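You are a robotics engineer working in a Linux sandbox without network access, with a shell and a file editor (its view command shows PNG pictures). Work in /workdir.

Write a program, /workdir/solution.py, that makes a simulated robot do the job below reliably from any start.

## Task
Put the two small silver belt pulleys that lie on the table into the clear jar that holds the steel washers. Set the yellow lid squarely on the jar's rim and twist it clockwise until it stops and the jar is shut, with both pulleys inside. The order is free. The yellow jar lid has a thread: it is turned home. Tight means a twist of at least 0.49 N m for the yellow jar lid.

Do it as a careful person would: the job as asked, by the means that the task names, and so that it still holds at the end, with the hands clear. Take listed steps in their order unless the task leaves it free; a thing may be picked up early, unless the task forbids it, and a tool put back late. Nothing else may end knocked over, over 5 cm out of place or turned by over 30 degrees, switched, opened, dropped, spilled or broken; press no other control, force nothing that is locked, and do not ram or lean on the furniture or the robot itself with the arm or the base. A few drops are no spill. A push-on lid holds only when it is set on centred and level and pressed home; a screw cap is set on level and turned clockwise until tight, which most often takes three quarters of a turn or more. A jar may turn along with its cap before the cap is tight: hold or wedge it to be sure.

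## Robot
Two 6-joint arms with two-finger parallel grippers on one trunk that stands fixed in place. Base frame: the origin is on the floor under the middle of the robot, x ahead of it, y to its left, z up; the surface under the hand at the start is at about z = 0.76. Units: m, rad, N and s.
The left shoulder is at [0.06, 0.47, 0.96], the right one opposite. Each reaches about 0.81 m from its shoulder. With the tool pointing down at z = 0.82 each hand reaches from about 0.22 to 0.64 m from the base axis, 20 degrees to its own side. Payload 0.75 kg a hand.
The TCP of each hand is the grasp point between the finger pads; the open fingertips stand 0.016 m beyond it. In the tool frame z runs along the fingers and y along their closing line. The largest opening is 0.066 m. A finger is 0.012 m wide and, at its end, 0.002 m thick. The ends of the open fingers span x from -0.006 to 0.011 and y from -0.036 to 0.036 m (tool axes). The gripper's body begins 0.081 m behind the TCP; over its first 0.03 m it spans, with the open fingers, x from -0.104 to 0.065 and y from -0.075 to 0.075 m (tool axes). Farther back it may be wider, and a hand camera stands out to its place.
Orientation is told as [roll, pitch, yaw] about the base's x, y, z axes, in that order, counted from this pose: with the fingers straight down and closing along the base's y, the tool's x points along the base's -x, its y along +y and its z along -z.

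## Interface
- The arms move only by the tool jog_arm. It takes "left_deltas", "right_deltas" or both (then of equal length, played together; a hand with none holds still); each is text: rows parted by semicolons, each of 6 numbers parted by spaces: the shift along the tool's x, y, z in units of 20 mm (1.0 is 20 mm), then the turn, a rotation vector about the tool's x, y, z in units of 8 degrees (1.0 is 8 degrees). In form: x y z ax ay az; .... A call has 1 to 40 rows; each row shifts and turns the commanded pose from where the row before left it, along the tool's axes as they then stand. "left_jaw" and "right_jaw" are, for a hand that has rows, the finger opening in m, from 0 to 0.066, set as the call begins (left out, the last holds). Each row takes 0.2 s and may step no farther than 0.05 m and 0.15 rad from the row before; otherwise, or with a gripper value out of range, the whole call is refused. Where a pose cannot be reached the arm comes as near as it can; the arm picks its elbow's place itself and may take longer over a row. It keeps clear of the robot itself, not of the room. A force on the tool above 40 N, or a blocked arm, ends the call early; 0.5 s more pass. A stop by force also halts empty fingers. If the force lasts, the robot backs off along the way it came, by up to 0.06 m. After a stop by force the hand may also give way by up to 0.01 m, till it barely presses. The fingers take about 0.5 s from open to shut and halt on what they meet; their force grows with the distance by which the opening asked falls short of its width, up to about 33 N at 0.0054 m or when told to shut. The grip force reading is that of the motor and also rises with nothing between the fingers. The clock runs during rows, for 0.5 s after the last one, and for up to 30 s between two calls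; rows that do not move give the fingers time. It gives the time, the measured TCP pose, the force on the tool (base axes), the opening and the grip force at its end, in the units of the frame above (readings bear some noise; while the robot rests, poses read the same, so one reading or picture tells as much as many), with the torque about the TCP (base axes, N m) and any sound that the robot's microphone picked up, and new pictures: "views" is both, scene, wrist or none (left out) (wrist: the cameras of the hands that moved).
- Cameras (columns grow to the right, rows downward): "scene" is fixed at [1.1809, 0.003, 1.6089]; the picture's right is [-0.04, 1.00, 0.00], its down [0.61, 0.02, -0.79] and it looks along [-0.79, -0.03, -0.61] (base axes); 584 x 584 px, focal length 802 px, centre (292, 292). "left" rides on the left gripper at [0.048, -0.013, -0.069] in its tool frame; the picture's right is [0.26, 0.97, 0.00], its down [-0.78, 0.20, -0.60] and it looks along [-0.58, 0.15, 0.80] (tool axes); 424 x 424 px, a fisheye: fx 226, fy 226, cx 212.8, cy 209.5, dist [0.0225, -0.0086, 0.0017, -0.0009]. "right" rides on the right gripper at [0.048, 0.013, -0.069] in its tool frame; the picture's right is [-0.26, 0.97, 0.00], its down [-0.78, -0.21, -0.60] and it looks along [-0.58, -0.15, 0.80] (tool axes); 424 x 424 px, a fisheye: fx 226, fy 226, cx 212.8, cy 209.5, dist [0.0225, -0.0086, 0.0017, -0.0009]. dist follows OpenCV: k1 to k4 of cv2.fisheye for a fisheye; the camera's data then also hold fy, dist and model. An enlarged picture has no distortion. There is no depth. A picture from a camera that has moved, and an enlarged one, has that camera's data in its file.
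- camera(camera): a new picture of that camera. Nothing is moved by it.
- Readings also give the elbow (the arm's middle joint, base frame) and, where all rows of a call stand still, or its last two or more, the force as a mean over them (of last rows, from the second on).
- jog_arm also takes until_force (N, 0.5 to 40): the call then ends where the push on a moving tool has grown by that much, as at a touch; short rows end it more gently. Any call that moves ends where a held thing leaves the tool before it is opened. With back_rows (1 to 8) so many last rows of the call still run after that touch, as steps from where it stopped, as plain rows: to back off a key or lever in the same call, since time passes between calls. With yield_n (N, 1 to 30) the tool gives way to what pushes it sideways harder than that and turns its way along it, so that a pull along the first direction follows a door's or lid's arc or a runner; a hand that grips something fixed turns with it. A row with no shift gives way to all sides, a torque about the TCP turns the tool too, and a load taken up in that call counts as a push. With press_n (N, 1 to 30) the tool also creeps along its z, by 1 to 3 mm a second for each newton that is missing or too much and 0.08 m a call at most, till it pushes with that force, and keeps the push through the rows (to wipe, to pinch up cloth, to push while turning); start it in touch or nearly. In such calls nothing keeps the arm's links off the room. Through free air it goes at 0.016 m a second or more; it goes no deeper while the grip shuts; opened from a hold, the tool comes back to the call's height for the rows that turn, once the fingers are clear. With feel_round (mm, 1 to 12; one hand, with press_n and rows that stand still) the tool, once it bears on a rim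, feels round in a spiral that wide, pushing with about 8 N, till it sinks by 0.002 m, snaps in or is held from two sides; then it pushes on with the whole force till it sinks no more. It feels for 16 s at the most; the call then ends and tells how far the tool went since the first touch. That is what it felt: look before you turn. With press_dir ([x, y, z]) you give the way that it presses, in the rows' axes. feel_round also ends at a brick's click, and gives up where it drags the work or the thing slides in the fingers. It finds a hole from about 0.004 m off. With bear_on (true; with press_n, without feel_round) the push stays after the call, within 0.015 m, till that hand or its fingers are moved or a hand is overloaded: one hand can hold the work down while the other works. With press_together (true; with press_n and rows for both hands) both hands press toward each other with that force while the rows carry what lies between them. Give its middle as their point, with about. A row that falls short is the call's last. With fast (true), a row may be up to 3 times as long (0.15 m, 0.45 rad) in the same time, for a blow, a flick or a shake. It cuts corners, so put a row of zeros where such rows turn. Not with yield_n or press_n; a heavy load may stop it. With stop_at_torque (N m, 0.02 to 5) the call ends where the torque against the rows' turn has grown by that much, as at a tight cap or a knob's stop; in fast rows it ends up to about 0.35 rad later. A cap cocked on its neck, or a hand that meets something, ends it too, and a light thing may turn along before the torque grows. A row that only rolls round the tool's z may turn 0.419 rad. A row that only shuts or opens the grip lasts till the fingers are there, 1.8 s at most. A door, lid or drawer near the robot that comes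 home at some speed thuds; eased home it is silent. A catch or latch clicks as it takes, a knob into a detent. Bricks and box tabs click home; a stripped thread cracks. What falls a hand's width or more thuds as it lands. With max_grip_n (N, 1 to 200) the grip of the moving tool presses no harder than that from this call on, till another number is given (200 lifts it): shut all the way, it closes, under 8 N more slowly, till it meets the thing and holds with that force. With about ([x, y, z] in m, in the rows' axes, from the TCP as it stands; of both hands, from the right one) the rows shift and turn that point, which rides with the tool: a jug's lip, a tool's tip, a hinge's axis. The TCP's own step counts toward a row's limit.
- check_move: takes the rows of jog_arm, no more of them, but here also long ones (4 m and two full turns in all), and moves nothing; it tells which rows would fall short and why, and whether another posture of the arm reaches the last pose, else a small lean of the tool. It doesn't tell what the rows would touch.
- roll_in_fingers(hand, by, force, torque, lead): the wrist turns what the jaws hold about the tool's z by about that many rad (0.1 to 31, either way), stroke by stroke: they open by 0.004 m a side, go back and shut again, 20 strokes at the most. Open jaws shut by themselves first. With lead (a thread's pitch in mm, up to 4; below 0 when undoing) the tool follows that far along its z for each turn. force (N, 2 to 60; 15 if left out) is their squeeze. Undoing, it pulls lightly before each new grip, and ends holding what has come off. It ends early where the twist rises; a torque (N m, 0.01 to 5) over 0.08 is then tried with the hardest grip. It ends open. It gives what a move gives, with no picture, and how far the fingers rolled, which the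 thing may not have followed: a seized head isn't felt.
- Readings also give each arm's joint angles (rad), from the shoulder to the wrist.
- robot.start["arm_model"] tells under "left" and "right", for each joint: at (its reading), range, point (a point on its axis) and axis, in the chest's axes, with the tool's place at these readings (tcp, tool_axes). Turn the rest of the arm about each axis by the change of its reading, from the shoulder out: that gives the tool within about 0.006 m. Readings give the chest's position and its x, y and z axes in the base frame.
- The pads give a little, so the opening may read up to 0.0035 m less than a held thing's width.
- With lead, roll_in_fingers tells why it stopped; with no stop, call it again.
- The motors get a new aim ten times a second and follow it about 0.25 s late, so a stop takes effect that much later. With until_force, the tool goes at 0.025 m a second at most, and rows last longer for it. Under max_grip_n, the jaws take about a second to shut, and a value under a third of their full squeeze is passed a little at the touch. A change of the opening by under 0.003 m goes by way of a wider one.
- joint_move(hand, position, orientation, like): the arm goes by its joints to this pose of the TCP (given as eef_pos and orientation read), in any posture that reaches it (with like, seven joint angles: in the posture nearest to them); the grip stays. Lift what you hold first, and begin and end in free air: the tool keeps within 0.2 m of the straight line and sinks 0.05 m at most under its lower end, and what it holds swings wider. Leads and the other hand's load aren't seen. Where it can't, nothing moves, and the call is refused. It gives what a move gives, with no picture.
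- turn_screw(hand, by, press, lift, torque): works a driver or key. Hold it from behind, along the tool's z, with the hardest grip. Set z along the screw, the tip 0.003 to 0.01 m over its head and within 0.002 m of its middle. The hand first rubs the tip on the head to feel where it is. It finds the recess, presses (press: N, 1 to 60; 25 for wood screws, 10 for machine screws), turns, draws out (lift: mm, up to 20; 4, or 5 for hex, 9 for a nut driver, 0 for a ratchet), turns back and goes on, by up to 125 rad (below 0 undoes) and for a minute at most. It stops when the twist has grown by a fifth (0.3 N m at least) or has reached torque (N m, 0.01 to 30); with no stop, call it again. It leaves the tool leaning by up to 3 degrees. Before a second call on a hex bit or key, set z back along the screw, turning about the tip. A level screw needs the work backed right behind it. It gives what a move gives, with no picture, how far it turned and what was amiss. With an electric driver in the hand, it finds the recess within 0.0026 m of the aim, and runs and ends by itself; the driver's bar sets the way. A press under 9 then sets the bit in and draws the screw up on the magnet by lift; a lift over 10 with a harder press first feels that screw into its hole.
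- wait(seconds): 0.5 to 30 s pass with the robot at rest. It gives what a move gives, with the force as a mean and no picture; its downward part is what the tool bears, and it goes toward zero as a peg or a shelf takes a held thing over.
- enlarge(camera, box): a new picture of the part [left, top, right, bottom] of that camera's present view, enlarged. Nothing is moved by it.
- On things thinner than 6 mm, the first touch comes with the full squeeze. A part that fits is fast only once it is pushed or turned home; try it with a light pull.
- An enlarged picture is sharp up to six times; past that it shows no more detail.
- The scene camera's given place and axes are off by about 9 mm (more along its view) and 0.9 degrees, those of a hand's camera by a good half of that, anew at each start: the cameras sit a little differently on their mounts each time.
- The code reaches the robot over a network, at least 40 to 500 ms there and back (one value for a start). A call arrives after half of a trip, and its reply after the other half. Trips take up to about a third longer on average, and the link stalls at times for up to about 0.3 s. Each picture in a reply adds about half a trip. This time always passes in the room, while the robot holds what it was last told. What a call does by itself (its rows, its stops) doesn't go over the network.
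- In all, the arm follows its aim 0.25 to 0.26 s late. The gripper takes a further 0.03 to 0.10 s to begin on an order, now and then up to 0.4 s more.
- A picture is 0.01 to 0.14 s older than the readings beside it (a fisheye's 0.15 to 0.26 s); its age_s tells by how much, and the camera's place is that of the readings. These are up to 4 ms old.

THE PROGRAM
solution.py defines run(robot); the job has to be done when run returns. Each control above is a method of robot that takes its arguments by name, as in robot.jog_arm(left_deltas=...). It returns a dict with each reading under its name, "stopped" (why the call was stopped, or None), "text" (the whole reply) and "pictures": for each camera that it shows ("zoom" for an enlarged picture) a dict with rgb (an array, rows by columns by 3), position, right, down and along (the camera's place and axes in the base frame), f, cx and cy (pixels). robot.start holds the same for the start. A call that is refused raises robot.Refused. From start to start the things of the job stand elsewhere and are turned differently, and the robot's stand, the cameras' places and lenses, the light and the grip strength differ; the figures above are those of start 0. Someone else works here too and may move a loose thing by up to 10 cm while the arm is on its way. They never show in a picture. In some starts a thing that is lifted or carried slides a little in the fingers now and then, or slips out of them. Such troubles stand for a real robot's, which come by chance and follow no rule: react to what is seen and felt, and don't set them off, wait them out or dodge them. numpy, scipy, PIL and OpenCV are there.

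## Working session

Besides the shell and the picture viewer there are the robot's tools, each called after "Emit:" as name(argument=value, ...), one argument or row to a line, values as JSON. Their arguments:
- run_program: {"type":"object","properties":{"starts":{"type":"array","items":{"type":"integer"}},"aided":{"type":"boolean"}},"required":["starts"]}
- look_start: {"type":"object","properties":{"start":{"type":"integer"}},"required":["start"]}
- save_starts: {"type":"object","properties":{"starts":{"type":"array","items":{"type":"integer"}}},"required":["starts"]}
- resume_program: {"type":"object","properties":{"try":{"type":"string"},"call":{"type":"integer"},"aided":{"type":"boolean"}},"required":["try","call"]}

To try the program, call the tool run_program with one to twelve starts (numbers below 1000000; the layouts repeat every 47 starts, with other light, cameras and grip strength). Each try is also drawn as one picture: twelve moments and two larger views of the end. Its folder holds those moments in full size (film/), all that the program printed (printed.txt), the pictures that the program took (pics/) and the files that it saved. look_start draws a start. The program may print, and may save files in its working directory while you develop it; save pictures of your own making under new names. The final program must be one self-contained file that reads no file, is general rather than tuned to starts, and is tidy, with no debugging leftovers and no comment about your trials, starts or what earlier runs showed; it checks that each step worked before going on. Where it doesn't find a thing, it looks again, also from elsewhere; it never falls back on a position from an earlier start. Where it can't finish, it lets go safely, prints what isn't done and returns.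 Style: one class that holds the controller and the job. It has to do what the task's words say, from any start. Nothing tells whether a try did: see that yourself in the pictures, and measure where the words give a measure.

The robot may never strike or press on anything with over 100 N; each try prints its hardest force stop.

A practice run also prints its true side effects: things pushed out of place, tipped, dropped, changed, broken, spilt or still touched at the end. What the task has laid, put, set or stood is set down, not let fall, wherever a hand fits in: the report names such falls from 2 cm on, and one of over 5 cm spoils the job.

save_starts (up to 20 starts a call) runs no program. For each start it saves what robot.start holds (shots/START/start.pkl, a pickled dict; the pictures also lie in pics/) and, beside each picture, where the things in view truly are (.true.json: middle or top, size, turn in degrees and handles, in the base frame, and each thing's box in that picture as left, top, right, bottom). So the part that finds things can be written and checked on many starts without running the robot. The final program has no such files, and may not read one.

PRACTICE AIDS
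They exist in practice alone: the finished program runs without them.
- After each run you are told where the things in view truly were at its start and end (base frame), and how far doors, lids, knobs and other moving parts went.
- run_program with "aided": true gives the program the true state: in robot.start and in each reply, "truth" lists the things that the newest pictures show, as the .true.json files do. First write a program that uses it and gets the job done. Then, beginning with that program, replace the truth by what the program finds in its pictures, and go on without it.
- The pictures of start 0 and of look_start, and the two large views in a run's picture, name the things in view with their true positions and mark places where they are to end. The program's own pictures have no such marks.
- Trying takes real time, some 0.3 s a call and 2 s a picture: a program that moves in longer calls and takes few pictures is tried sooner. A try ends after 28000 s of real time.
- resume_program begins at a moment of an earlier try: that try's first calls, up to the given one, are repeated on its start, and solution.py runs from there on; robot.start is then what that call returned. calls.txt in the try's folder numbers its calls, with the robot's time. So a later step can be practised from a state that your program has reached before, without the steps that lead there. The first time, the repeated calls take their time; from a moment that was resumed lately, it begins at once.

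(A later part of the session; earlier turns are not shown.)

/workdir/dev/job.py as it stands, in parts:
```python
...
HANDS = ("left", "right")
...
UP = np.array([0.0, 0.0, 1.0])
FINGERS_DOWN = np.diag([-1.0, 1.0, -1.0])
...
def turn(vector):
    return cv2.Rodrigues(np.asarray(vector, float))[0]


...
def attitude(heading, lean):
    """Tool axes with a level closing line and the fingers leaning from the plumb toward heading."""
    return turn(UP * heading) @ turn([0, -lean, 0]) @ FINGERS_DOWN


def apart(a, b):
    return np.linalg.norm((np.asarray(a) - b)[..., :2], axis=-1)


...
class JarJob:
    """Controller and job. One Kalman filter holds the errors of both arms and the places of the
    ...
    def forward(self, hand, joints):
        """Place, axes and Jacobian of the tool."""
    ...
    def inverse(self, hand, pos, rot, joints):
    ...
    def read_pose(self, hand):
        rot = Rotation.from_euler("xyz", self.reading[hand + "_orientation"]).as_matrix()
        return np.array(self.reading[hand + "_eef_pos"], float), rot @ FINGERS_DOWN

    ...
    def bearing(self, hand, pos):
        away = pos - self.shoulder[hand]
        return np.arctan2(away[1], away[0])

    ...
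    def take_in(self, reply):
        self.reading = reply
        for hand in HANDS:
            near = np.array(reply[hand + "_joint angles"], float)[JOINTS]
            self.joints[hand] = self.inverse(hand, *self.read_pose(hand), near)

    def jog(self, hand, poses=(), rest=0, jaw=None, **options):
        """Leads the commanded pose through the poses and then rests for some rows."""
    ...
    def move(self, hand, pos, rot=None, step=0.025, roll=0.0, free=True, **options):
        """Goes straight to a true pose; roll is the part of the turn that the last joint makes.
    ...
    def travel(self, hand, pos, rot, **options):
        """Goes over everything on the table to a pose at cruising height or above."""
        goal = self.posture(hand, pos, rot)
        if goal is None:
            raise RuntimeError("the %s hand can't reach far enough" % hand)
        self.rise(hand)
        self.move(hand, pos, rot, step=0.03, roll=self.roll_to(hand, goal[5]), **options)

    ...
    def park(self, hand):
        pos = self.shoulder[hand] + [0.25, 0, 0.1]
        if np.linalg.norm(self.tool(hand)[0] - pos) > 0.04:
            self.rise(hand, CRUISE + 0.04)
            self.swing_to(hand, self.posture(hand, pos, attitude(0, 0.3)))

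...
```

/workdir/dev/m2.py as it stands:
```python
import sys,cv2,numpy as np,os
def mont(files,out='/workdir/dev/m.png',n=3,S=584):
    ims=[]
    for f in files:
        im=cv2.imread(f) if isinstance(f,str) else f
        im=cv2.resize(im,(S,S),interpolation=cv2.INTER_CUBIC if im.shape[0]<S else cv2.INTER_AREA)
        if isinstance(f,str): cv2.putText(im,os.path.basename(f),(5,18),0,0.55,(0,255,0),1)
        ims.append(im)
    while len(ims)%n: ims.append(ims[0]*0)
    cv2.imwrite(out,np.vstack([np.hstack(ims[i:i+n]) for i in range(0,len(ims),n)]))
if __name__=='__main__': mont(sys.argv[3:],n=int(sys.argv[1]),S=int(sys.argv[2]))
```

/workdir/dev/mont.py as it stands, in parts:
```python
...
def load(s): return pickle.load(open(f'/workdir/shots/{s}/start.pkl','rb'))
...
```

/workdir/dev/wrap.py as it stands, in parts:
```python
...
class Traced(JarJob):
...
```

View /workdir/dev/m.png

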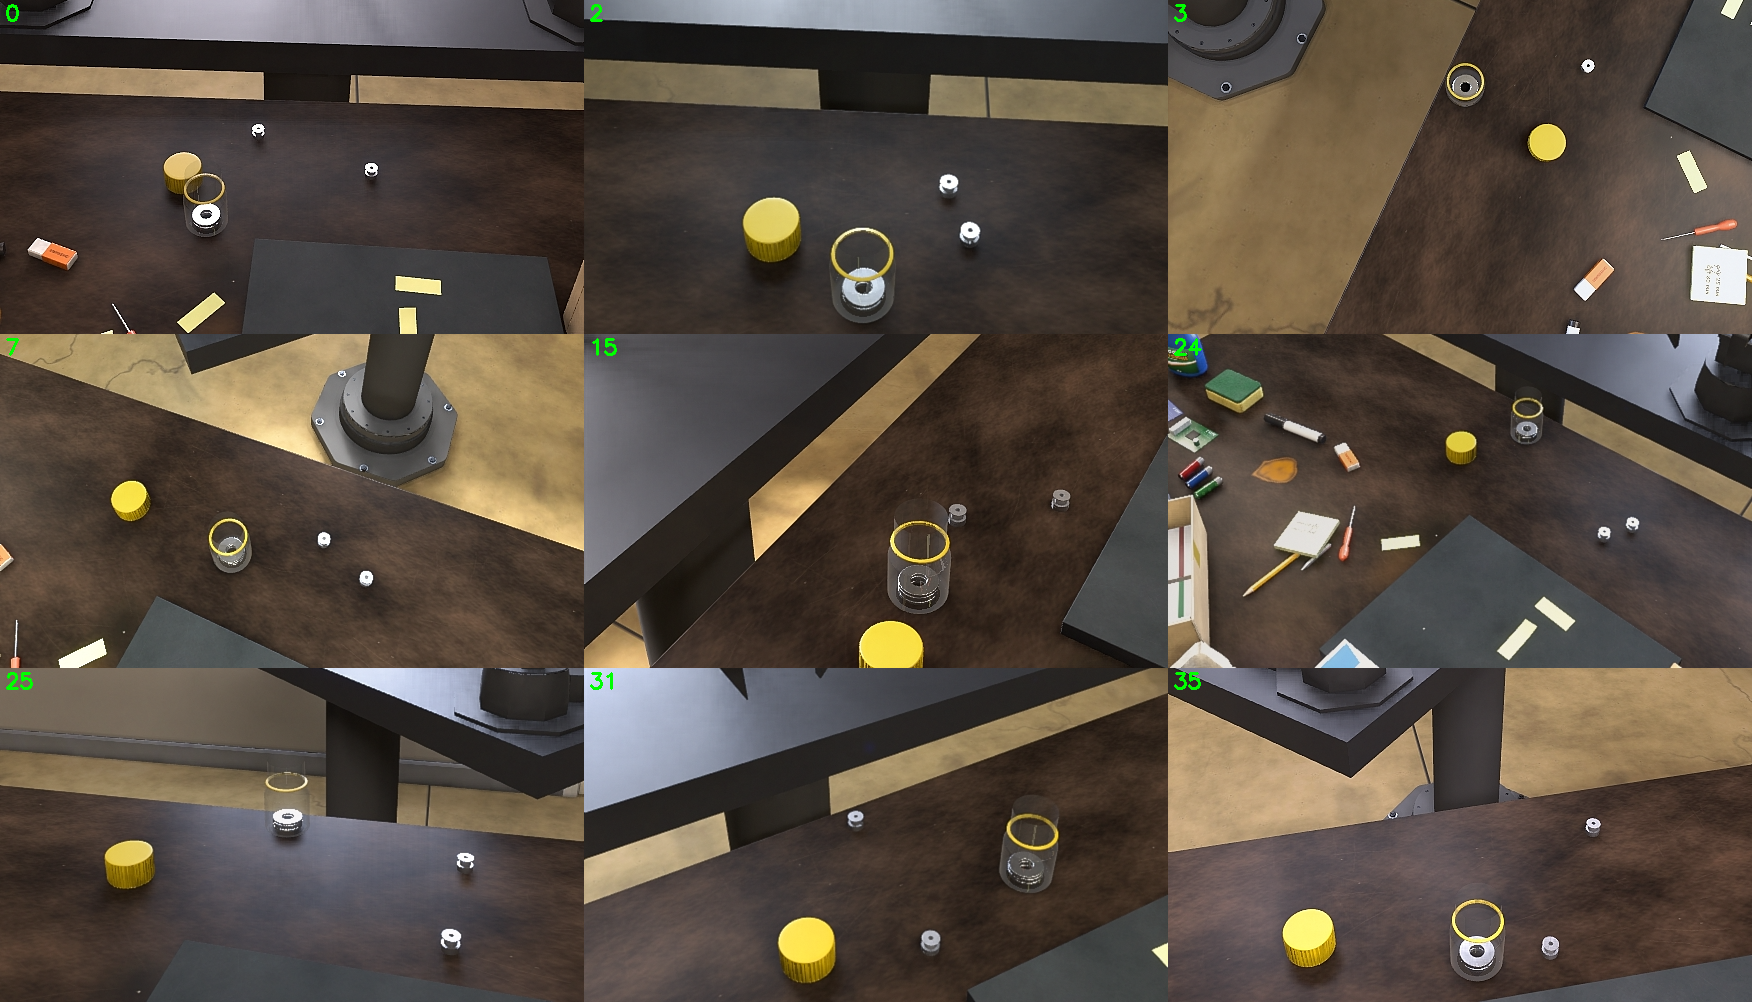

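```bash
cd /workdir/dev && cat > jl.py <<'E'
import sys,pickle,glob,numpy as np
from job import *
np.set_printoptions(precision=1,suppress=True,linewidth=200)
class F:
    def __init__(s,d): s.start=d
def series(path):
    log=pickle.load(open(path+'/log.pkl','rb')); j=JarJob(F(log[0][2])); out=[]
    for i,(n,k,o) in enumerate(log):
        if n not in('jog_arm','joint_move'): continue
        prev=dict(j.joints); j.take_in(o)
        if n=='joint_move':
            h=k['hand']; j.command[h]=(np.array(k['position']),Rotation.from_euler('xyz',k['orientation']).as_matrix()@FINGERS_DOWN); continue
        for h in HANDS:
            if h+'_deltas' in k:
                p,R=j.command[h]; c0=j.inverse(h,p,R,prev[h])
                for r in k[h+'_deltas'].split(';'):
                    r=np.array(r.split(),float); p=p+R@r[:3]*.02; R=R@turn(np.radians(r[3:]*8))
                j.command[h]=p,R; c=j.inverse(h,p,R,j.joints[h])
                out.append(dict(i=i,h=h,dc=c-c0,dq=j.joints[h]-prev[h],e=c-j.joints[h],q=j.joints[h],pos=j.read_pose(h)[0],rot=j.read_pose(h)[1],r=apart(j.read_pose(h)[0],j.shoulder[h]),F=o[h+'_wrist_force'],T=o[h+'_wrist_torque'],J=j.forward(h,j.joints[h])[2],op=o[h+'_opening']))
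                if o['stopped']: j.command[h]=j.read_pose(h)
    return out
if __name__=='__main__':
    for d in series(sys.argv[1]):
        if int(sys.argv[2])<=d['i']<=int(sys.argv[3]):
            print('%3d'%d['i'],d['h'][0],'r%.2f'%d['r'],' | '.join('%6.1f %5.1f'%(1000*a,1000*b) for a,b in zip(d['dq'][:5],d['e'][:5])),(d['J'].T@np.r_[d['F'],d['T']])[:3])
E
python3 jl.py ../runs/014_start1 59 127
```

```text
 59 r r0.60   76.3   1.6 |    0.2  -8.2 |   27.3   0.2 |  -24.8   1.5 |  -22.2  -5.0 [-0.4 -2.3 -1.4]
 62 r r0.62 -180.2  -1.6 |    6.2 -10.3 |  132.2  -1.3 |  690.5   5.8 | -194.9  -2.3 [-0.1 -2.7 -2.4]
 63 r r0.62   -0.4  -1.2 |  130.8 -11.5 |   51.3  11.5 |  104.9   8.4 | -135.2 -10.4 [-0.6 -3.7 -3. ]
 66 r r0.62    0.0   2.8 |   17.8 -14.9 |   11.1  14.6 |   20.8   6.4 |  -22.4 -11.0 [-0.5 -2.7 -2.6]
 67 r r0.62   -0.0   3.8 |    0.1 -54.4 |    4.9  15.6 |  -15.8  15.1 |   -3.0  -9.9 [-2.5  1.7 -2.8]
 68 r r0.62    1.4   3.3 |   -2.1 -55.0 |    4.1  13.8 |    4.2  17.3 |   -1.1  -8.7 [-2.   1.8 -3.2]
 69 r r0.62    0.7   2.6 |   -4.2 -52.1 |   -1.4  -7.9 |   11.2  13.1 |    3.7  -2.3 [-0.2  5.5  3.6]
 70 r r0.62   -0.6  -1.8 |   45.9  -6.3 |   -3.5  -8.7 |   42.3   3.6 |  -36.5  -7.0 [ 1.5 -1.2  1.4]
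 71 r r0.62    0.0  -2.0 |    3.6  -4.8 |    0.1  -9.2 |  -11.2   8.7 |    1.4  -0.0 [ 1.8 -1.8  1. ]
 72 r r0.62   -0.1  -1.9 |    1.6  -3.8 |    0.7  -9.9 |    4.8   3.2 |   -0.2   1.3 [ 0.9 -2.6 -0.7]
 73 r r0.62    0.1  -2.0 |   -0.1  -3.6 |    2.4 -12.3 |    3.1   0.1 |   -3.2   4.5 [ 0.  -2.8 -2.7]
 75 r r0.62   -2.7   0.9 | -204.7 -48.9 |  -52.5 -14.3 | -143.9  -1.1 |  184.6   2.0 [0.4 5.3 3.6]
 76 r r0.52 -214.6   0.7 | -102.5 -45.1 |   44.8  -2.0 | -701.3  -5.7 |  400.9  -3.5 [0.  2.9 1.5]
 79 r r0.52   -2.2  -0.2 |   14.5  -9.5 |  -37.8 -11.7 |   -9.0  -2.4 |    2.8  -2.5 [0.3 2.3 6.3]
 82 r r0.52   -0.3  -0.4 |   11.1  -8.0 |   29.6   9.0 |    5.6   0.4 |  -42.2 -12.5 [ 0.2 -2.5 -1.7]
 83 r r0.52    0.0  -0.5 |   25.4 -11.7 |   42.7  -2.0 |   -2.5  -4.0 |  -68.5   1.0 [ 0.4 -2.5 -3.4]
 84 r r0.52   -0.2  -0.3 |    0.1 -11.8 |    0.5  -2.5 |   -2.2  -1.8 |    4.4  -3.4 [-0.4 -0.   1.4]
 86 r r0.52    0.5  -0.7 |  -39.3 -49.0 |  -72.4  -7.4 |   -3.0   0.4 |  109.6  -0.4 [-0.4  4.3  2.8]
 87 r r0.46 -144.0  -2.2 | -225.5 -42.2 |  382.7   5.6 |    3.7   1.7 | -164.1  -7.3 [-0.1 -0.6 -5.6]
 90 r r0.46  -16.0  -3.7 |  -51.2 -40.0 |   86.5   1.2 |   40.1   1.6 | -116.7  -1.5 [-0.   0.2 -3.7]
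 91 r r0.46   -1.7  -3.4 |  132.2  -2.7 |   86.1   3.0 |    5.5   2.7 | -212.3 -10.6 [-0.3 -2.9 -2.6]
 94 r r0.46   -0.1  -3.9 |   28.7  -8.2 |    5.4   4.2 |    2.2   2.7 |  -34.1  -7.2 [ 0.2 -2.6 -2.5]
 95 r r0.46   -0.6  -3.4 |   52.3  -9.6 |    4.7  10.3 |    4.7   1.3 |  -56.8 -13.1 [ 0.6 -3.1 -2.7]
 96 r r0.46   -2.6  -0.7 |   -2.6 -40.6 |   16.5  -1.7 |    1.0  -5.0 |  -14.0  -2.9 [ 0.2  0.3 -4.2]
 97 r r0.46    2.5   3.4 |   -5.5 -35.0 |   -1.6 -17.2 |   -3.5  -3.1 |    6.1   1.5 [-0.   4.2  3.3]
 98 r r0.46    1.7   1.8 |    0.8  -4.0 |   -6.4 -16.7 |    0.9   2.0 |    1.6   1.6 [0.1 1.1 4.2]
 99 r r0.46    0.4   1.4 |   -0.7  -3.3 |   -5.0 -11.7 |   -0.8   2.9 |    2.1  -0.5 [-0.7 -0.3  1.8]
101 r r0.46    0.3   3.1 | -208.5 -33.7 |  -96.8 -25.6 |  -11.0  -2.8 |  299.6   9.1 [-0.1  3.9  2.9]
102 r r0.56  174.8   0.7 |  352.1  -9.3 | -605.7 -10.9 |  -21.2  -0.3 |  253.9  -1.2 [-0.4  3.1  7.2]
105 r r0.52  -20.6  -5.2 | -141.3 -44.5 |  277.4   1.7 |    6.1   1.3 | -134.5  -2.1 [ 0.3  0.5 -3.8]
106 r r0.52   -0.4  -6.2 |    7.4  -8.0 |   14.6   5.2 |    0.6   0.5 |  -21.9  -7.4 [ 0.2 -3.1 -2.6]
107 r r0.52   -2.1  -5.2 |    0.7  -8.6 |    4.3   3.4 |    0.4  -2.5 |   -2.8  -7.6 [ 0.2 -2.9 -2.8]
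108 r r0.52   -0.4  -4.3 |   -1.1  -7.5 |   -4.2 -12.3 |   -2.5  -1.0 |   -7.0  -1.6 [ 0.4 -0.6  0.1]
109 r r0.52    2.8  -0.3 |   -0.1  -7.4 |   25.3 -18.2 |   -0.1   2.7 |   -5.5  12.2 [-0.5 -3.3 -5.1]
111 r r0.52   -2.8  -4.3 |    5.4   2.4 |   -6.3  -9.9 |    1.4   2.5 |  -23.7  -2.7 [-0.1 -2.4 -0.5]
112 r r0.52    2.3  -1.0 |   28.5  -2.9 |   26.1  -3.4 |    1.8   1.3 |  -47.4  -1.2 [-0.  -3.2 -2.8]
113 r r0.52   -0.4  -0.6 |    0.1  -3.0 |    0.6  -4.0 |    2.0  -0.7 |   -0.2  -1.0 [ 0.7 -0.2 -0.3]
115 r r0.52   -0.9   1.2 |  -45.8 -48.5 |  -69.6  -7.1 |   -1.2  -1.6 |  127.3  -4.6 [0.4 4.2 3.1]
116 r r0.52    8.1   0.1 |   49.1  -7.4 | -124.5 -12.0 |  -29.1   1.2 |  162.4   2.2 [-0.2  1.9  5.4]
119 r r0.52    0.7   0.2 |   16.6  -8.9 |    1.0   0.6 |    3.0   1.9 |  -22.7  -4.0 [-0.3 -2.2 -1.7]
120 r r0.52    0.3   0.1 |   12.1  -9.3 |   15.7  12.2 |    0.8   0.8 |  -33.2  -8.3 [-0.4 -2.9 -2.8]
123 r r0.52    0.3  -0.5 |    7.7  -6.1 |   28.1   5.1 |    0.4   1.0 |  -35.8  -1.9 [ 0.5 -3.4 -2.8]
124 r r0.52   -2.8  -3.3 |   32.9  -6.4 |   31.2   8.3 |   -0.1  -0.6 |  -55.6  -8.6 [ 0.3 -3.  -2.7]
125 r r0.52   -0.1   2.4 |    0.5  -6.4 |    5.4   4.8 |    0.6  -1.9 |   -4.1  -8.2 [-0.1 -3.1 -3.1]
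126 r r0.52    2.9   0.9 |    3.6 -10.1 |   -8.4  -5.3 |   -4.5   1.4 |   -2.5  -6.5 [0.2 2.3 6.5]
127 r r0.52   -4.6  -0.1 |   -2.2 -48.1 |    7.5   3.9 |   -0.1   5.0 |    1.5   1.8 [-0.  -0.5 -5.9]
```

```bash
cd /workdir/dev && cat > x2.py <<'E'
Traced.run=lambda j:None
def extra(j):
    h='right'; j.park('left'); j.park(h)
    p=np.array([0.45,-0.17,0.95]); R=attitude(j.bearing(h,p),0); j.travel(h,p,R); j.move(h,p-0.04*UP,R)
    def st(v,n,rest=0):
        for i in range(n):
            p,R=j.command[h]; j.jog(h,[(p+R@v,R)],rest=rest)
    st([0,0,0],2); st([0,0,0.0005],10); st([0,0,0],2,10)
    st([-0.001,0,0],14); st([0,0,0],2); st([0.001,0,0],14);st([0,0,0],2); st([0,0.0005,0],10); st([0,-0.0005,0],10)
E
cat job.py wrap.py x2.py > ../solution.py
```

```text
(no output)
```

Emit:
run_program(
  starts=[0],
  aided=true,
)

```text
start 0: the program ran to its end; ended at 69 s after 70 calls; force stops 0; side effects: none; picture: runs/015_start0/film.png
truly, at the start (base frame, m): belt pulley middle [0.388, 0.098, 0.768], turned -167.0 degrees; washer jar middle [0.483, -0.128, 0.808], turned -8.0 degrees; belt pulley middle [0.315, -0.07, 0.768], turned 61.0 degrees; yellow jar lid middle [0.41, -0.17, 0.775], turned -90.0 degrees; steel washer middle [0.484, -0.128, 0.774], turned 52.0 degrees; steel washer middle [0.483, -0.128, 0.771], turned 32.0 degrees; steel washer middle [0.484, -0.128, 0.768], turned 12.0 degrees; steel washer middle [0.483, -0.128, 0.765], turned -8.0 degrees; eraser middle [0.55, -0.32, 0.766], turned -110.0 degrees; yellow sticky flag middle [0.624, -0.118, 0.76], turned 138.0 degrees; yellow sticky flag middle [0.585, 0.148, 0.777], turned 85.0 degrees
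truly, at the end (base frame, m): belt pulley middle [0.388, 0.098, 0.768], turned -167.0 degrees; washer jar middle [0.483, -0.128, 0.808], turned -8.0 degrees; belt pulley middle [0.315, -0.07, 0.768], turned 61.0 degrees; yellow jar lid middle [0.41, -0.17, 0.775], turned -90.0 degrees; steel washer middle [0.484, -0.128, 0.774], turned 52.0 degrees; steel washer middle [0.483, -0.128, 0.771], turned 32.0 degrees; steel washer middle [0.484, -0.128, 0.768], turned 12.0 degrees; steel washer middle [0.483, -0.128, 0.765], turned -8.0 degrees; eraser middle [0.55, -0.32, 0.766], turned -110.0 degrees; yellow sticky flag middle [0.624, -0.118, 0.76], turned 138.0 degrees; small screwdriver middle [0.663, -0.194, 0.767], turned -53.0 degrees; sticky note pad middle [0.71, -0.239, 0.769], turned -70.0 degrees; marker pen middle [0.56, -0.45, 0.769], turned -78.0 degrees; yellow sticky flag middle [0.585, 0.148, 0.777], turned 85.0 degrees; yellow sticky flag middle [0.649, 0.131, 0.779], turned 178.0 degrees; black board middle [0.684, 0.124, 0.768], turned -92.0 degrees
```

```bash
cd /workdir/dev && cat > jl2.py <<'E'
from jl import *
for d in series(sys.argv[1]):
    J=d['J'];R=d['rot']
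    print('%3d'%d['i'],'dq',1000*d['dq'][[0,1,2,4]],'e',1000*d['e'][[0,1,2,4]],'dp',1000*R.T@(J@d['dq'])[:3])
E
python3 jl2.py ../runs/015_start0
```

```text
  3 dq [ 650.1 1037.2 -876.9  122.6] e [  3.6  -5.8 -18.6   4.3] dp [-179.8  319.   250.8]
  4 dq [   2.    27.8   83.9 -118.7] e [ 1.9 -5.3 -1.  -0.3] dp [ 1.2  0.5 38. ]
  5 dq [ 0.1 -0.5  1.8 -1.4] e [ 1.8 -4.8 -2.9  1.1] dp [0.2 0.  0.3]
  6 dq [ 0.4  2.3 -1.2  0.9] e [ 1.4 -7.1 -1.7  0.2] dp [-0.   0.2  0.8]
  7 dq [ 0.1 -0.1  0.8 -0.7] e [ 1.3 -6.6 -1.6 -0.4] dp [0.1 0.1 0.2]
  8 dq [ 0.1  0.7 -0.2  0.5] e [ 1.1 -6.8 -0.5 -2.3] dp [0.1 0.1 0.3]
  9 dq [-0.2 -0.5  1.6 -1. ] e [ 1.3 -5.8 -1.2 -2.6] dp [ 0.2 -0.1  0.2]
 10 dq [ 0.2  0.3  0.5 -1.8] e [ 1.1 -5.6 -0.8 -2.2] dp [-0.2  0.1  0.3]
 11 dq [ 0.2  1.1 -0.5 -0.6] e [ 0.9 -6.2  0.5 -3. ] dp [-0.2  0.1  0.4]
 12 dq [ 0.  -0.5  2.2 -3.7] e [ 0.9 -5.2 -0.8 -0.6] dp [-0.1  0.   0.4]
 13 dq [-0.   1.3 -0.8  1.5] e [ 0.9 -6.   0.9 -3.5] dp [ 0.1 -0.   0.4]
 14 dq [-0.6  0.3  3.4 -3.6] e [ 1.6 -5.8 -1.6 -1.3] dp [ 0.2 -0.3  1.1]
 15 dq [-0.   0.4 -0.   0.6] e [ 1.6 -5.7 -0.7 -3.2] dp [ 0.1 -0.   0.2]
 16 dq [ 0.2  0.5  0.2 -0.7] e [ 1.4 -5.7 -0.  -3.9] dp [-0.1  0.1  0.3]
 17 dq [ 1.5  1.6 -0.6  1. ] e [-0.1 -7.3  0.6 -5. ] dp [0.1 0.3 0.6]
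 18 dq [ 0.5 -0.2  3.4 -3.3] e [-0.6 -7.1 -2.8 -1.7] dp [0.3 0.2 0.9]
 19 dq [-0.   0.2  0.3 -0.5] e [-0.6 -3.8 -9.1  1.3] dp [-0.   0.   0.2]
 20 dq [-0.5  3.5  0.3  0.2] e [ -0.1  -3.8 -15.4   3.6] dp [ 0.3 -0.3  1.8]
 21 dq [ 0.1  3.  -1.2  1.3] e [ -0.2  -3.3 -20.2   4.8] dp [0.1 0.1 1.1]
 22 dq [-0.1  5.1 -7.  -0.1] e [ -0.   -4.9 -19.2   7.4] dp [-1.7 -0.1  0.5]
 23 dq [ -0.    4.5 -10.2   5.7] e [  0.   -5.8 -15.1   4.3] dp [-1.5 -0.  -0.7]
 24 dq [-0.1  1.4 -2.   0.6] e [  0.1  -3.6 -19.2   6.2] dp [-0.4 -0.   0.1]
 25 dq [-0.5  4.9 -8.5  2.6] e [  0.5  -5.  -16.8   6.2] dp [-1.6 -0.2 -0. ]
 26 dq [-0.   1.9 -2.9  1. ] e [  0.6  -3.3 -20.1   7.8] dp [-0.5 -0.   0.1]
 27 dq [ 0.7  3.8 -9.1  7.2] e [ -0.1  -3.5 -17.3   3.2] dp [-0.9  0.3 -0.7]
 28 dq [ 0.4  4.3 -5.4  1.1] e [ -0.5  -4.2 -18.1   4.8] dp [-1.   0.2  0.6]
 29 dq [-0.2  4.6 -5.5  0.9] e [ -0.3  -5.2 -18.9   6.5] dp [-1.1 -0.1  0.7]
 30 dq [-0.5  2.3 -6.1  3.8] e [  0.2  -3.9 -19.1   5.4] dp [-0.8 -0.3 -0.6]
 31 dq [ 0.2  3.7 -5.8  2.1] e [ -0.   -3.9 -19.7   6. ] dp [-1.   0.1  0.2]
 32 dq [ -0.3   6.8 -10.8   4. ] e [  0.2  -7.1 -15.3   4.7] dp [-1.8 -0.1  0.3]
 33 dq [-0.1  0.6 -1.7  1.1] e [  0.3  -7.7 -13.5   3.6] dp [-0.2 -0.  -0.2]
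 34 dq [-0.1  0.7 -1.6  0.9] e [  0.4  -8.4 -12.    2.7] dp [-0.2 -0.  -0.1]
 35 dq [ 0.   0.4 -1.1  0.7] e [  0.3 -12.5  -4.5  -0.7] dp [-0.1  0.  -0.1]
 36 dq [-0.   0.2  0.3 -0.5] e [  0.3 -16.3   1.5  -2.8] dp [-0.   0.   0.2]
 37 dq [ 0.5 -2.   6.2 -3.2] e [ -0.1 -18.    1.6  -2.3] dp [0.9 0.2 0.8]
 38 dq [-0.1  1.   4.9 -1.9] e [ -0.  -22.6   3.   -3. ] dp [ 1.  -0.1  1.9]
 39 dq [ 0.1  0.2  6.2 -3.5] e [ -0.2 -26.4   3.   -2.2] dp [1.  0.1 1.9]
 40 dq [-0.1 -0.1  5.4 -2.3] e [ -0.1 -29.9   3.8  -2.5] dp [ 1.  -0.1  1.5]
 41 dq [ 0.5  1.1  6.4 -1.6] e [ -0.5 -34.6   3.5  -3.5] dp [1.5 0.2 2.4]
 42 dq [-0.6 -1.8  5.9 -4.1] e [  0.1 -36.4   3.7  -2. ] dp [ 0.7 -0.3  0.8]
 43 dq [ 0.6  0.2  4.6 -0.8] e [ -0.5 -40.2   5.3  -3.7] dp [1.1 0.3 1.4]
 44 dq [-0.2 -0.4  7.7 -4.3] e [ -0.3 -43.3   3.6  -1.9] dp [ 1.3 -0.1  2. ]
 45 dq [-0.4 -0.8  7.1 -2.3] e [  0.1 -46.1   2.6  -2.2] dp [ 1.5 -0.2  1.7]
 46 dq [ 0.3 -5.7  8.6 -2.9] e [ -0.3 -43.9  -0.   -1.8] dp [ 1.5  0.2 -0.3]
 47 dq [ 0.1 -0.1  0.1  0.9] e [ -0.4 -47.3   5.9  -5.2] dp [0.2 0.  0. ]
 48 dq [-0.2 -6.3  9.5 -4.3] e [ -0.1 -44.5   2.3  -3.4] dp [ 1.5 -0.1 -0.3]
 49 dq [-0.   0.2  0.3 -0.5] e [ -0.1 -44.7   2.   -2.9] dp [-0.   0.   0.2]
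 50 dq [-0.  -0.6  0.7 -0.1] e [ -0.1 -44.1   1.3  -2.8] dp [ 0.1 -0.  -0.1]
 51 dq [ 0.1 -0.3  0.5 -0.2] e [  0.8 -43.9   0.8  -2.6] dp [0.1 0.1 0. ]
 52 dq [ 0.1 -0.4  0.3  0.1] e [  1.7 -43.5   0.5  -2.6] dp [ 0.1  0.1 -0.1]
 53 dq [ 0.  -0.1 -0.2  0.3] e [  2.7 -43.4   0.7  -2.9] dp [ 0.  -0.  -0.1]
 54 dq [ 1.4 -0.4  0.4  0. ] e [  2.3 -43.    0.3  -3. ] dp [ 0.1  0.7 -0.1]
 55 dq [ 0.  -0.1 -0.2  0.3] e [  3.3 -42.8   0.4  -3.2] dp [ 0.  -0.  -0.1]
 56 dq [ 1.4 -0.4  0.4  0. ] e [  2.9 -42.4   0.1  -3.3] dp [ 0.1  0.7 -0.1]
 57 dq [ 0.7 -0.4  0.7 -0.3] e [  3.2 -42.   -0.6  -3. ] dp [0.1 0.3 0. ]
 58 dq [ 1.1 -2.7  3.5 -3.8] e [  3.1 -39.4  -4.1   0.9] dp [ 0.1  0.6 -0.3]
 59 dq [ 0.2 -0.7  0.8 -0.1] e [  3.9 -38.7  -4.9   1. ] dp [ 0.2  0.1 -0.1]
 60 dq [ 1.4 -0.3  0.5 -0.2] e [  3.5 -38.4  -5.5   1.2] dp [0.1 0.7 0. ]
 61 dq [ 0.1 -0.4  0.3  0.1] e [  2.4 -38.   -5.8   1.2] dp [ 0.1  0.1 -0.1]
 62 dq [ 0.1 -0.4  0.3  0.1] e [  1.2 -37.6  -6.1   1.1] dp [ 0.1  0.1 -0.1]
 63 dq [ 0.  -0.1 -0.2  0.3] e [  0.2 -37.5  -5.9   0.8] dp [ 0.   0.  -0.1]
 64 dq [ 0.  -0.1 -0.2  0.3] e [ -0.8 -37.4  -5.8   0.6] dp [ 0.   0.  -0.1]
 65 dq [-0.2 -0.3  0.2  0.1] e [ -1.7 -37.1  -6.    0.5] dp [ 0.1 -0.1 -0.1]
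 66 dq [-0.6 -0.8  0.7 -0.9] e [ -2.1 -36.3  -6.7   1.3] dp [-0.  -0.3 -0.2]
 67 dq [-0.3 -0.1 -0.3  0.3] e [ -2.9 -36.2  -6.4   1. ] dp [-0.  -0.1 -0.1]
 68 dq [-0.1  0.  -0.8  0.7] e [ -3.8 -36.3  -5.6   0.3] dp [-0.1 -0.1 -0.2]
 69 dq [-2.1  0.8 -1.   0.2] e [ -2.7 -37.1  -4.6   0.1] dp [-0.2 -1.   0.1]
 70 dq [-0.7 -0.3 -0.1  0.5] e [ -3.  -36.7  -4.5  -0.4] dp [ 0.  -0.4 -0.2]
```

```bash
cd /workdir/dev && cat > jl3.py <<'E'
from jl import *
for p in sorted(glob.glob('../runs/01[34]_*')):
    S=series(p)
    for h in HANDS:
        D=[d for d in S if d['h']==h]
        if len(D)<8: continue
        o=[]
        for k in (0,1,2,3,4):
            for sg in (1,-1):
                v=np.array([d['e'][k]*1000 for d in D if d['dq'][k]*sg>0.01])
                o.append('%5.1f~%3.1f'%(v.mean(),v.std()) if len(v) else '     -   ')
            o.append('|')
        print(p[8:].ljust(12),h[0],*o)
log=pickle.load(open('../runs/014_start1/log.pkl','rb'))
for i in range(105,113): 
    n,k,o=log[i]; print(i,n,k,o['right_eef_pos'],o['right_orientation'],o['right_joint angles'],o['time'])
E
python3 jl3.py
```

```text
013_start1   l   0.6~0.0   0.3~0.0 |  11.4~5.5 -14.6~11.7 |   7.6~2.9  -3.2~6.7 |  -4.3~3.7  11.7~9.0 |   3.0~7.1  -7.2~4.1 |
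013_start1   r   2.8~1.5   0.8~0.0 |  -2.5~9.6 -40.0~4.3 |  -4.0~8.3 -18.0~17.8 |      -         -    |   1.4~4.8   1.1~12.6 |
013_start14  l   6.0~0.0  -1.1~1.3 |  -5.7~5.9 -29.2~10.2 |   8.2~4.7   3.0~14.8 | -10.1~2.0   4.8~0.0 |   0.1~4.2  -7.9~5.4 |
013_start2   l  -0.9~0.0  -1.8~1.8 |   7.4~2.4 -21.4~14.2 |   5.9~3.5  -5.9~3.8 |      -         -    |   3.3~4.0  -5.6~3.8 |
013_start2   r   0.7~0.4  -1.7~1.0 |  -7.9~6.0 -45.2~1.9 |  -4.1~6.9  -9.5~7.3 | -52.2~39.6   5.6~7.4 |   2.4~5.3  -3.5~6.5 |
013_start22  r   5.8~1.4  -3.1~0.5 |  -6.3~11.1 -33.8~7.6 |  13.9~10.7   3.9~22.4 |      -         -    |  -6.0~14.9  -8.4~6.8 |
013_start3   l  -0.7~0.0  -3.2~2.4 |   4.4~4.9 -25.7~13.1 |   9.1~4.2 -15.5~9.8 |      -         -    |   4.7~8.7  -4.6~5.0 |
013_start5   l  -0.4~0.0  -1.5~1.4 |   9.0~3.5 -17.9~16.4 |   5.3~7.0  -9.5~7.1 | -18.9~0.0  -1.4~6.6 |   2.7~7.1  -3.0~6.1 |
013_start5   r   1.3~2.6  -4.6~0.0 |  -4.9~4.5 -40.6~2.7 |  -1.5~3.2 -21.3~7.9 | -10.6~0.0   2.0~0.0 |   8.7~2.4  -1.6~3.9 |
013_start7   r   3.3~1.0   0.3~1.5 |   3.6~4.3 -32.5~3.3 |   3.5~3.7 -11.5~8.0 | -29.0~0.0  -7.0~0.0 |   5.5~3.8  -3.0~3.5 |
013_start8   l   3.6~0.0  -4.5~2.9 |   0.2~2.7 -29.0~13.1 |   7.2~4.5  -2.5~6.4 | -14.4~8.1  -9.6~0.0 |  -0.5~4.9  -9.3~3.7 |
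014_start1   l   1.0~1.0  -2.3~1.0 |  -5.3~3.6 -55.1~9.8 |  -4.0~4.9 -11.8~12.9 |   2.1~0.0  -0.2~0.9 |  -5.0~8.2  -0.9~3.9 |
014_start1   r   1.3~0.4  -2.2~1.9 |  -8.5~3.3 -43.9~4.7 |   1.7~8.4 -11.9~5.3 |   5.0~4.1   2.1~6.3 |  -0.5~4.3  -5.9~4.0 |
014_start3   l   0.3~2.4  -5.3~2.1 |  -3.4~2.1 -39.2~11.7 |   2.8~6.2 -15.9~8.0 |   1.6~3.4   0.8~0.7 |   1.7~6.4  -7.7~4.7 |
105 jog_arm {'right_deltas': '0.45723 -0.08031 -0.71327 0.03593 -0.17794 -0.02229; 0.50166 -0.01277 0.03071 -0.00034 0.00431 0.01248; 0.50197 -0.01375 0.03032 -0.00023 0.00434 0.01177; 0.50221 -0.01467 0.02992 -0.00013 0.00435 0.01117; 0.00000 0.00000 0.00000 0.00000 0.00000 0.00000; 0.00000 0.00000 0.00000 0.00000 0.00000 0.00000'} [0.3995, -0.073, 0.901] [0.025, -0.115, 1.119] [0.843, 0.572, 0.0, 1.271, 0.059, 1.197, -0.297] 131.5
106 jog_arm {'right_deltas': '0.31630 -0.03460 1.36492 -0.06137 0.23985 0.02913; 0.00000 0.00000 0.00000 0.00000 0.00000 0.00000; 0.00000 0.00000 0.00000 0.00000 0.00000 0.00000'} [0.3995, -0.0733, 0.8931] [0.025, -0.115, 1.119] [0.841, 0.579, 0.0, 1.285, 0.059, 1.176, -0.298] 132.7
107 jog_arm {'right_deltas': '0.02502 -0.04940 0.03505 0.01866 0.00220 0.06303; 0.00000 0.00000 0.00000 0.00000 0.00000 0.00000; 0.00000 0.00000 0.00000 0.00000 0.00000 0.00000'} [0.3998, -0.0745, 0.8915] [0.026, -0.113, 1.116] [0.84, 0.581, 0.0, 1.29, 0.059, 1.171, -0.297] 133.9
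108 jog_arm {'right_deltas': '-0.31553 -0.07065 -0.27540 0.04573 -0.14196 -0.00967; 0.00000 0.00000 0.00000 0.00000 0.00000 0.00000; 0.00000 0.00000 0.00000 0.00000 0.00000 0.00000'} [0.4021, -0.073, 0.8935] [0.021, -0.124, 1.11] [0.84, 0.581, 0.0, 1.283, 0.058, 1.166, -0.293] 135.2
109 jog_arm {'right_deltas': '0.32980 0.29799 0.26946 -0.08390 0.18420 -0.09627; 0.00000 0.00000 0.00000 0.00000 0.00000 0.00000; 0.00000 0.00000 0.00000 0.00000 0.00000 0.00000'} [0.3969, -0.0767, 0.8859] [0.026, -0.105, 1.113] [0.841, 0.581, 0.0, 1.306, 0.058, 1.162, -0.293] 136.4Traceback (most recent call last):
  File "/workdir/dev/jl3.py", line 16, in <module>
    n,k,o=log[i]; print(i,n,k,o['right_eef_pos'],o['right_orientation'],o['right_joint angles'],o['time'])
                              ~^^^^^^^^^^^^^^^^^
KeyError: 'right_eef_pos'
```

```bash
cd /workdir/dev && cat > x2.py <<'E'
Traced.run=lambda j:None
def extra(j):
    h='right'; j.park('left'); j.park(h)
    p0=np.array([0.45,-0.17,0.97]); R=attitude(j.bearing(h,p0),0); j.travel(h,p0,R)
    for prof,rest in (([1],0),([1],2),([.2,.4,.6,.8,1],0),([.5,.75,.88,.95,1],0)):
        j.move(h,p0,R); j.move(h,p0-0.02*UP,R)
        for i in range(7):
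            p,Q=j.command[h]; j.jog(h,[(p-UP*0.011*s,Q) for s in prof],rest=rest)
E
cat job.py wrap.py x2.py > ../solution.py
```

```text
(no output)
```

Emit:
run_program(
  starts=[1],
  aided=true,
)

```text
start 1: the program ran to its end; ended at 56 s after 39 calls; force stops 0; side effects: none; picture: runs/016_start1/film.png
truly, at the start (base frame, m): belt pulley middle [0.433, 0.206, 0.768], turned -73.0 degrees; washer jar middle [0.402, -0.077, 0.808], turned 82.0 degrees; belt pulley middle [0.255, 0.121, 0.768], turned -64.0 degrees; yellow jar lid middle [0.41, -0.17, 0.775], turned -90.0 degrees; steel washer middle [0.402, -0.076, 0.774], turned 142.0 degrees; steel washer middle [0.402, -0.076, 0.768], turned 102.0 degrees; yellow sticky flag middle [0.585, 0.148, 0.777], turned 85.0 degrees; eraser middle [0.55, -0.32, 0.766], turned -110.0 degrees; yellow sticky flag middle [0.624, -0.118, 0.76], turned 138.0 degrees; yellow sticky flag middle [0.649, 0.131, 0.779], turned 178.0 degrees; black board middle [0.684, 0.124, 0.768], turned -92.0 degrees; small screwdriver middle [0.663, -0.194, 0.767], turned -53.0 degrees
truly, at the end (base frame, m): belt pulley middle [0.433, 0.206, 0.768], turned -73.0 degrees; washer jar middle [0.402, -0.077, 0.808], turned 82.0 degrees; belt pulley middle [0.255, 0.121, 0.768], turned -64.0 degrees; yellow jar lid middle [0.41, -0.17, 0.775], turned -90.0 degrees; steel washer middle [0.402, -0.076, 0.774], turned 142.0 degrees; steel washer middle [0.402, -0.077, 0.771], turned 122.0 degrees; steel washer middle [0.402, -0.076, 0.768], turned 102.0 degrees; steel washer middle [0.402, -0.077, 0.765], turned 82.0 degrees; eraser middle [0.55, -0.32, 0.766], turned -110.0 degrees; yellow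 sticky flag middle [0.624, -0.118, 0.76], turned 138.0 degrees; small screwdriver middle [0.663, -0.194, 0.767], turned -53.0 degrees; sticky note pad middle [0.71, -0.239, 0.769], turned -70.0 degrees; driver bit middle [0.729, -0.198, 0.763], turned -88.0 degrees; marker pen middle [0.56, -0.45, 0.769], turned -78.0 degrees; yellow sticky flag middle [0.585, 0.148, 0.777], turned 85.0 degrees; yellow sticky flag middle [0.649, 0.131, 0.779], turned 178.0 degrees
```

```bash
cd /workdir/dev && python3 jl2.py ../runs/016_start1
```

```text
  3 dq [ 649.2 1034.7 -943.5  189.8] e [ 7.3 -7.7 -8.  -0.3] dp [-187.7  318.6  228.1]
  4 dq [ 4.5 -0.5 -0.9  1.4] e [  5.8 -46.6   9.9  -9.7] dp [ 0.1  2.2 -0.5]
  5 dq [  0.6   0.8  69.7 -68.4] e [ 5.1 -2.5 -2.6 -6.3] dp [ 3.4  0.3 21. ]
  6 dq [  0.1   6.   24.8 -33.9] e [ 5.  -1.6 -1.8 -5.1] dp [-0.3  0.1 10.3]
  7 dq [  1.9   9.2  24.2 -33.4] e [ 3.1 -2.5 -2.3 -3.6] dp [ 0.1  0.9 11.6]
  8 dq [  1.1  11.5  23.2 -32.7] e [ 2.  -4.7 -3.5 -2.3] dp [ 0.4  0.5 12.4]
  9 dq [  2.1  11.4  19.  -30.4] e [-0.1 -5.6 -2.3 -2.6] dp [-0.1  1.  11.1]
 10 dq [  0.4  13.4  13.6 -29. ] e [-0.5 -7.5  2.8 -3.7] dp [-0.9  0.2 10.5]
 11 dq [ -0.4  13.1  12.2 -23.3] e [ -0.1  -8.1   7.6 -10. ] dp [-0.  -0.2  9.9]
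 12 dq [  0.4  11.2  22.  -35.2] e [-0.5 -5.7  1.1 -3.8] dp [ 0.7  0.2 11.7]
 13 dq [  -5.2  -85.7 -189.9  277.6] e [ -4.2 -41.1 -21.    3.9] dp [ 13.1  -2.6 -98.7]
 14 dq [ -0.4  22.2  32.5 -65.7] e [ -4.6 -12.4   8.8   0.7] dp [-4.7 -0.2 20.6]
 15 dq [ -0.7   1.1  35.7 -34.8] e [-4.  -6.7 -1.1  2.9] dp [ 2.3 -0.3 11.1]
 16 dq [ -1.4   9.5  17.3 -26.9] e [-2.5 -8.1  5.5 -2.2] dp [-0.4 -0.7  9.8]
 17 dq [ -0.4   8.7  26.  -34.8] e [-2.1 -7.7  1.6  1.2] dp [ 0.6 -0.2 11.9]
 18 dq [ -0.3  11.   24.1 -34.1] e [-1.8 -8.3 -2.1  4.5] dp [ 0.7 -0.1 12.4]
 19 dq [  0.4  11.4  17.  -29.4] e [-2.2 -8.4 -0.3  3.8] dp [-0.1  0.2 10.5]
 20 dq [  0.    9.6  20.7 -29.3] e [-2.2 -5.5 -3.8  3.5] dp [ 1.2  0.  10.6]
 21 dq [  0.5  12.3  12.9 -28.3] e [-2.7 -4.4 -1.1  2.7] dp [-0.5  0.2  9.7]
 22 dq [   5.8  -81.7 -187.7  271.3] e [  1.2 -42.5 -26.7  17.9] dp [ 11.1   2.9 -96.2]
 23 dq [ -6.8   4.7  56.8 -54.5] e [-2.3 -5.3 -8.5  6.8] dp [ 3.2 -3.3 19.1]
 24 dq [  0.3   0.1  29.9 -32.1] e [ -2.6   1.4 -12.5   6.2] dp [1.3 0.1 8.9]
 25 dq [ -0.2  13.   17.1 -28.1] e [-2.3 -3.7 -5.5  2.2] dp [-0.7 -0.1 11.4]
 26 dq [ -0.    8.6  21.6 -30.2] e [-2.3 -3.  -4.9  1. ] dp [ 0.3 -0.  10.5]
 27 dq [  0.2  12.4  13.8 -28.2] e [-2.5 -5.2  1.9 -1.6] dp [-1.1  0.1 10.1]
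 28 dq [ -0.1  12.3  17.5 -29.9] e [-2.4 -6.2  3.2 -2. ] dp [-0.1 -0.  11.1]
 29 dq [  0.6   8.6  23.9 -32.5] e [-2.9 -2.4 -3.4  0.8] dp [ 1.3  0.3 11. ]
 30 dq [ -0.3  16.4   9.  -25.5] e [-2.6 -5.4  3.4 -2.9] dp [-0.9 -0.1 10.6]
 31 dq [   4.6  -63.8 -229.   296.8] e [ -0.3 -55.1   5.8 -11. ] dp [   9.7    2.3 -100.1]
 32 dq [ -0.2  -5.1  67.1 -71. ] e [ -5.6 -47.7  13.5  -6.7] dp [ 2.  -0.1 17.4]
 33 dq [ -0.5   0.7  29.2 -29.9] e [ -5.1 -43.4  13.3 -10.7] dp [ 1.4 -0.2  9. ]
 34 dq [ -0.    0.3  33.  -36.4] e [ -5.1 -37.5   7.2  -7.5] dp [ 1.4 -0.   9.9]
 35 dq [ -0.3  -0.3  25.2 -33.8] e [ -4.8 -29.8   7.2  -6.3] dp [ 0.1 -0.1  7.2]
 36 dq [ -0.9   0.3  26.  -32.3] e [ -4.  -21.5   4.6  -5.9] dp [ 0.9 -0.4  7.7]
 37 dq [ -0.9   0.5  24.5 -33. ] e [ -3.  -12.2   1.8  -4.4] dp [ 0.5 -0.5  7.3]
 38 dq [  0.3   4.   17.8 -28.8] e [-3.3 -5.4  4.  -6.5] dp [-0.1  0.1  7. ]
 39 dq [ -0.1  12.   17.5 -29.5] e [-3.2 -5.5  4.9 -7.3] dp [ 0.5 -0.1 10.8]
```

```bash
cd /workdir && ls runs/01[01]_start0/pics/*.png | xargs -n1 basename | tr '\n' ' '; ls runs/014_start1/pics/*.png | xargs -n1 basename | tail -32 | tr '\n' ' '; tail -45 runs/011_start0/solution.py | cut -c1-260
```

```text
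107_scene.png 113_scene.png 115_scene.png 120_scene.png 125_scene.png 129_scene.png 135_scene.png 137_scene.png 139_scene.png 141_scene.png 143_scene.png 116_scene.png 118_left.png 118_scene.png 119_zoom.png 120_left.png 120_scene.png 121_left.png 121_scene.png 122_scene.png 123_left.png 123_scene.png 124_scene.png 128_scene.png 132_scene.png 136_scene.png 140_scene.png 144_scene.png 148_scene.png 152_scene.png 156_scene.png 157_zoom.png 075_right.png 076_zoom.png 087_scene.png 091_right.png 092_zoom.png 094_right.png 095_zoom.png 100_scene.png 103_right.png 104_zoom.png 108_right.png 109_zoom.png 117_scene.png 120_right.png 121_zoom.png 128_right.png 133_scene.png 136_right.png 137_zoom.png 141_right.png 142_zoom.png 150_scene.png 152_scene.png 155_scene.png 158_scene.png 161_scene.png 164_scene.png 167_scene.png 170_scene.png 173_scene.png 176_scene.png 179_scene.png         super().__init__(robot); s.off={h:np.zeros(6) for h in s.K}; s.aim=dict(s.cmd)
    def jm(s,h,p,R,**k):
        super().jm(h,p,R,**k); s.off[h]=np.zeros(6); s.aim[h]=(s.pos(h),s.rot(h))
    def mv(s,h,p,R=None,step=0.02,ang=0.1,still=0,meas=False,**k):
        K=s.K[h]; p0,Ra=(s.pos(h),s.rot(h)) if meas else s.aim[h]; p=np.array(p,float)
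        if R is None: R=s.aim[h][1]
        rv=Rot.from_matrix(Ra.T@R).as_rotvec(); n=int(max(1,np.ceil(np.linalg.norm(p-p0)/step),np.ceil(np.linalg.norm(rv)/ang)))
        q=K.ik(p0,Ra,s.q(h)); held=s.q(h); rows=[]; off=s.off[h].copy()
        for i in range(1,n+1):
            pi=p0+(p-p0)*i/n; q=K.ik(pi,Ra@Rot.from_rotvec(rv*i/n).as_matrix(),q)
            r=np.linalg.norm((pi-SH[h])[:2])
            hi=np.array([.003,-.002,.002,.003,.004,.003]); lo=np.array([-.003,-(.006+.077*r),-.015,-.003,-.004,-.003])
            up=q>held+0.001; dn=q<held-0.001
            off=np.where(up,hi,np.where(dn,lo,off)); held=np.where(up|dn,q,held)
            rows+=s.rows(h,*K.fk(q+off),step=0.049,ang=0.149)
        s.off[h]=off; s.aim[h]=(p,R)
        rows+=[np.zeros(6)]*still
        while len(rows)>40: s.jog(h,rows[:40]); rows=rows[40:]
        o=s.jog(h,rows,**k); s.show(h,'mv err %s'%np.round((s.pos(h)-p)*1000,1)); s.extra(o); return o
    def extra(s,o):
        t=[l for l in o['text'].split('\n') if not l.startswith(('time','left_','right_','chest')) and 'joints allow' not in l]
        if t: print('    ##',t)
    def tr(s,names=('yellow jar lid','washer jar','belt pulley')):
        o=s.call('camera',camera='scene'); T={}
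        for t in o['truth']:
            if t['name'] in names: T.setdefault(t['name'],[]).append(t); print('      ',t['name'],t['centre'],'yaw',t['yaw'],'tilt',t['tilt'])
        return T
def run(robot):
    b=D(robot); h='right'; g='left'; Z=np.zeros(6); N=('yellow jar lid','washer jar')
    try:
        up=np.array([0,0,1.])
        b.jog(h,[[0,0,-.5,0,0,0]]*5); b.show(h); J=np.array(b.tr(N)['washer jar'][0]['centre'])
        G=J-0.010*up; R=radial(g,G,np.pi/2); d=R[:,2]
        b.jm(g,G-0.10*d+0.05*up,R,like=[0.9,0.3,0,1.8,0,-0.8,0]); print(b.q(g))
        b.mv(g,G-0.07*d,R,meas=True,views='both')
        b.call('enlarge',camera=g,box=[110,30,330,250])
        b.mv(g,G-0.035*d,R,step=0.01,views='both')
        b.mv(g,G,R,step=0.01,views='both'); b.tr(N)
        b.jog(g,[Z]*2,jaw=0.0,views='both'); b.show(g); b.show(h); b.tr(N)
        for i in range(24):
            o=b.jog(h,[[0,0,0,0,0,.125]]*2); b.show(h); b.show(g); b.extra(o)
            if i%3==2: b.tr(N)
            if o['stopped']: break
        b.call('enlarge',camera='scene',box=[90,290,350,550])
    finally: b.save()
```

```bash
cd /workdir/runs && python3 ../dev/m2.py 3 500 011_start0/pics/{118_left,119_zoom,120_left,123_scene}.png 014_start1/pics/{128_right,142_zoom}.png
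```

```text
(no output)
```

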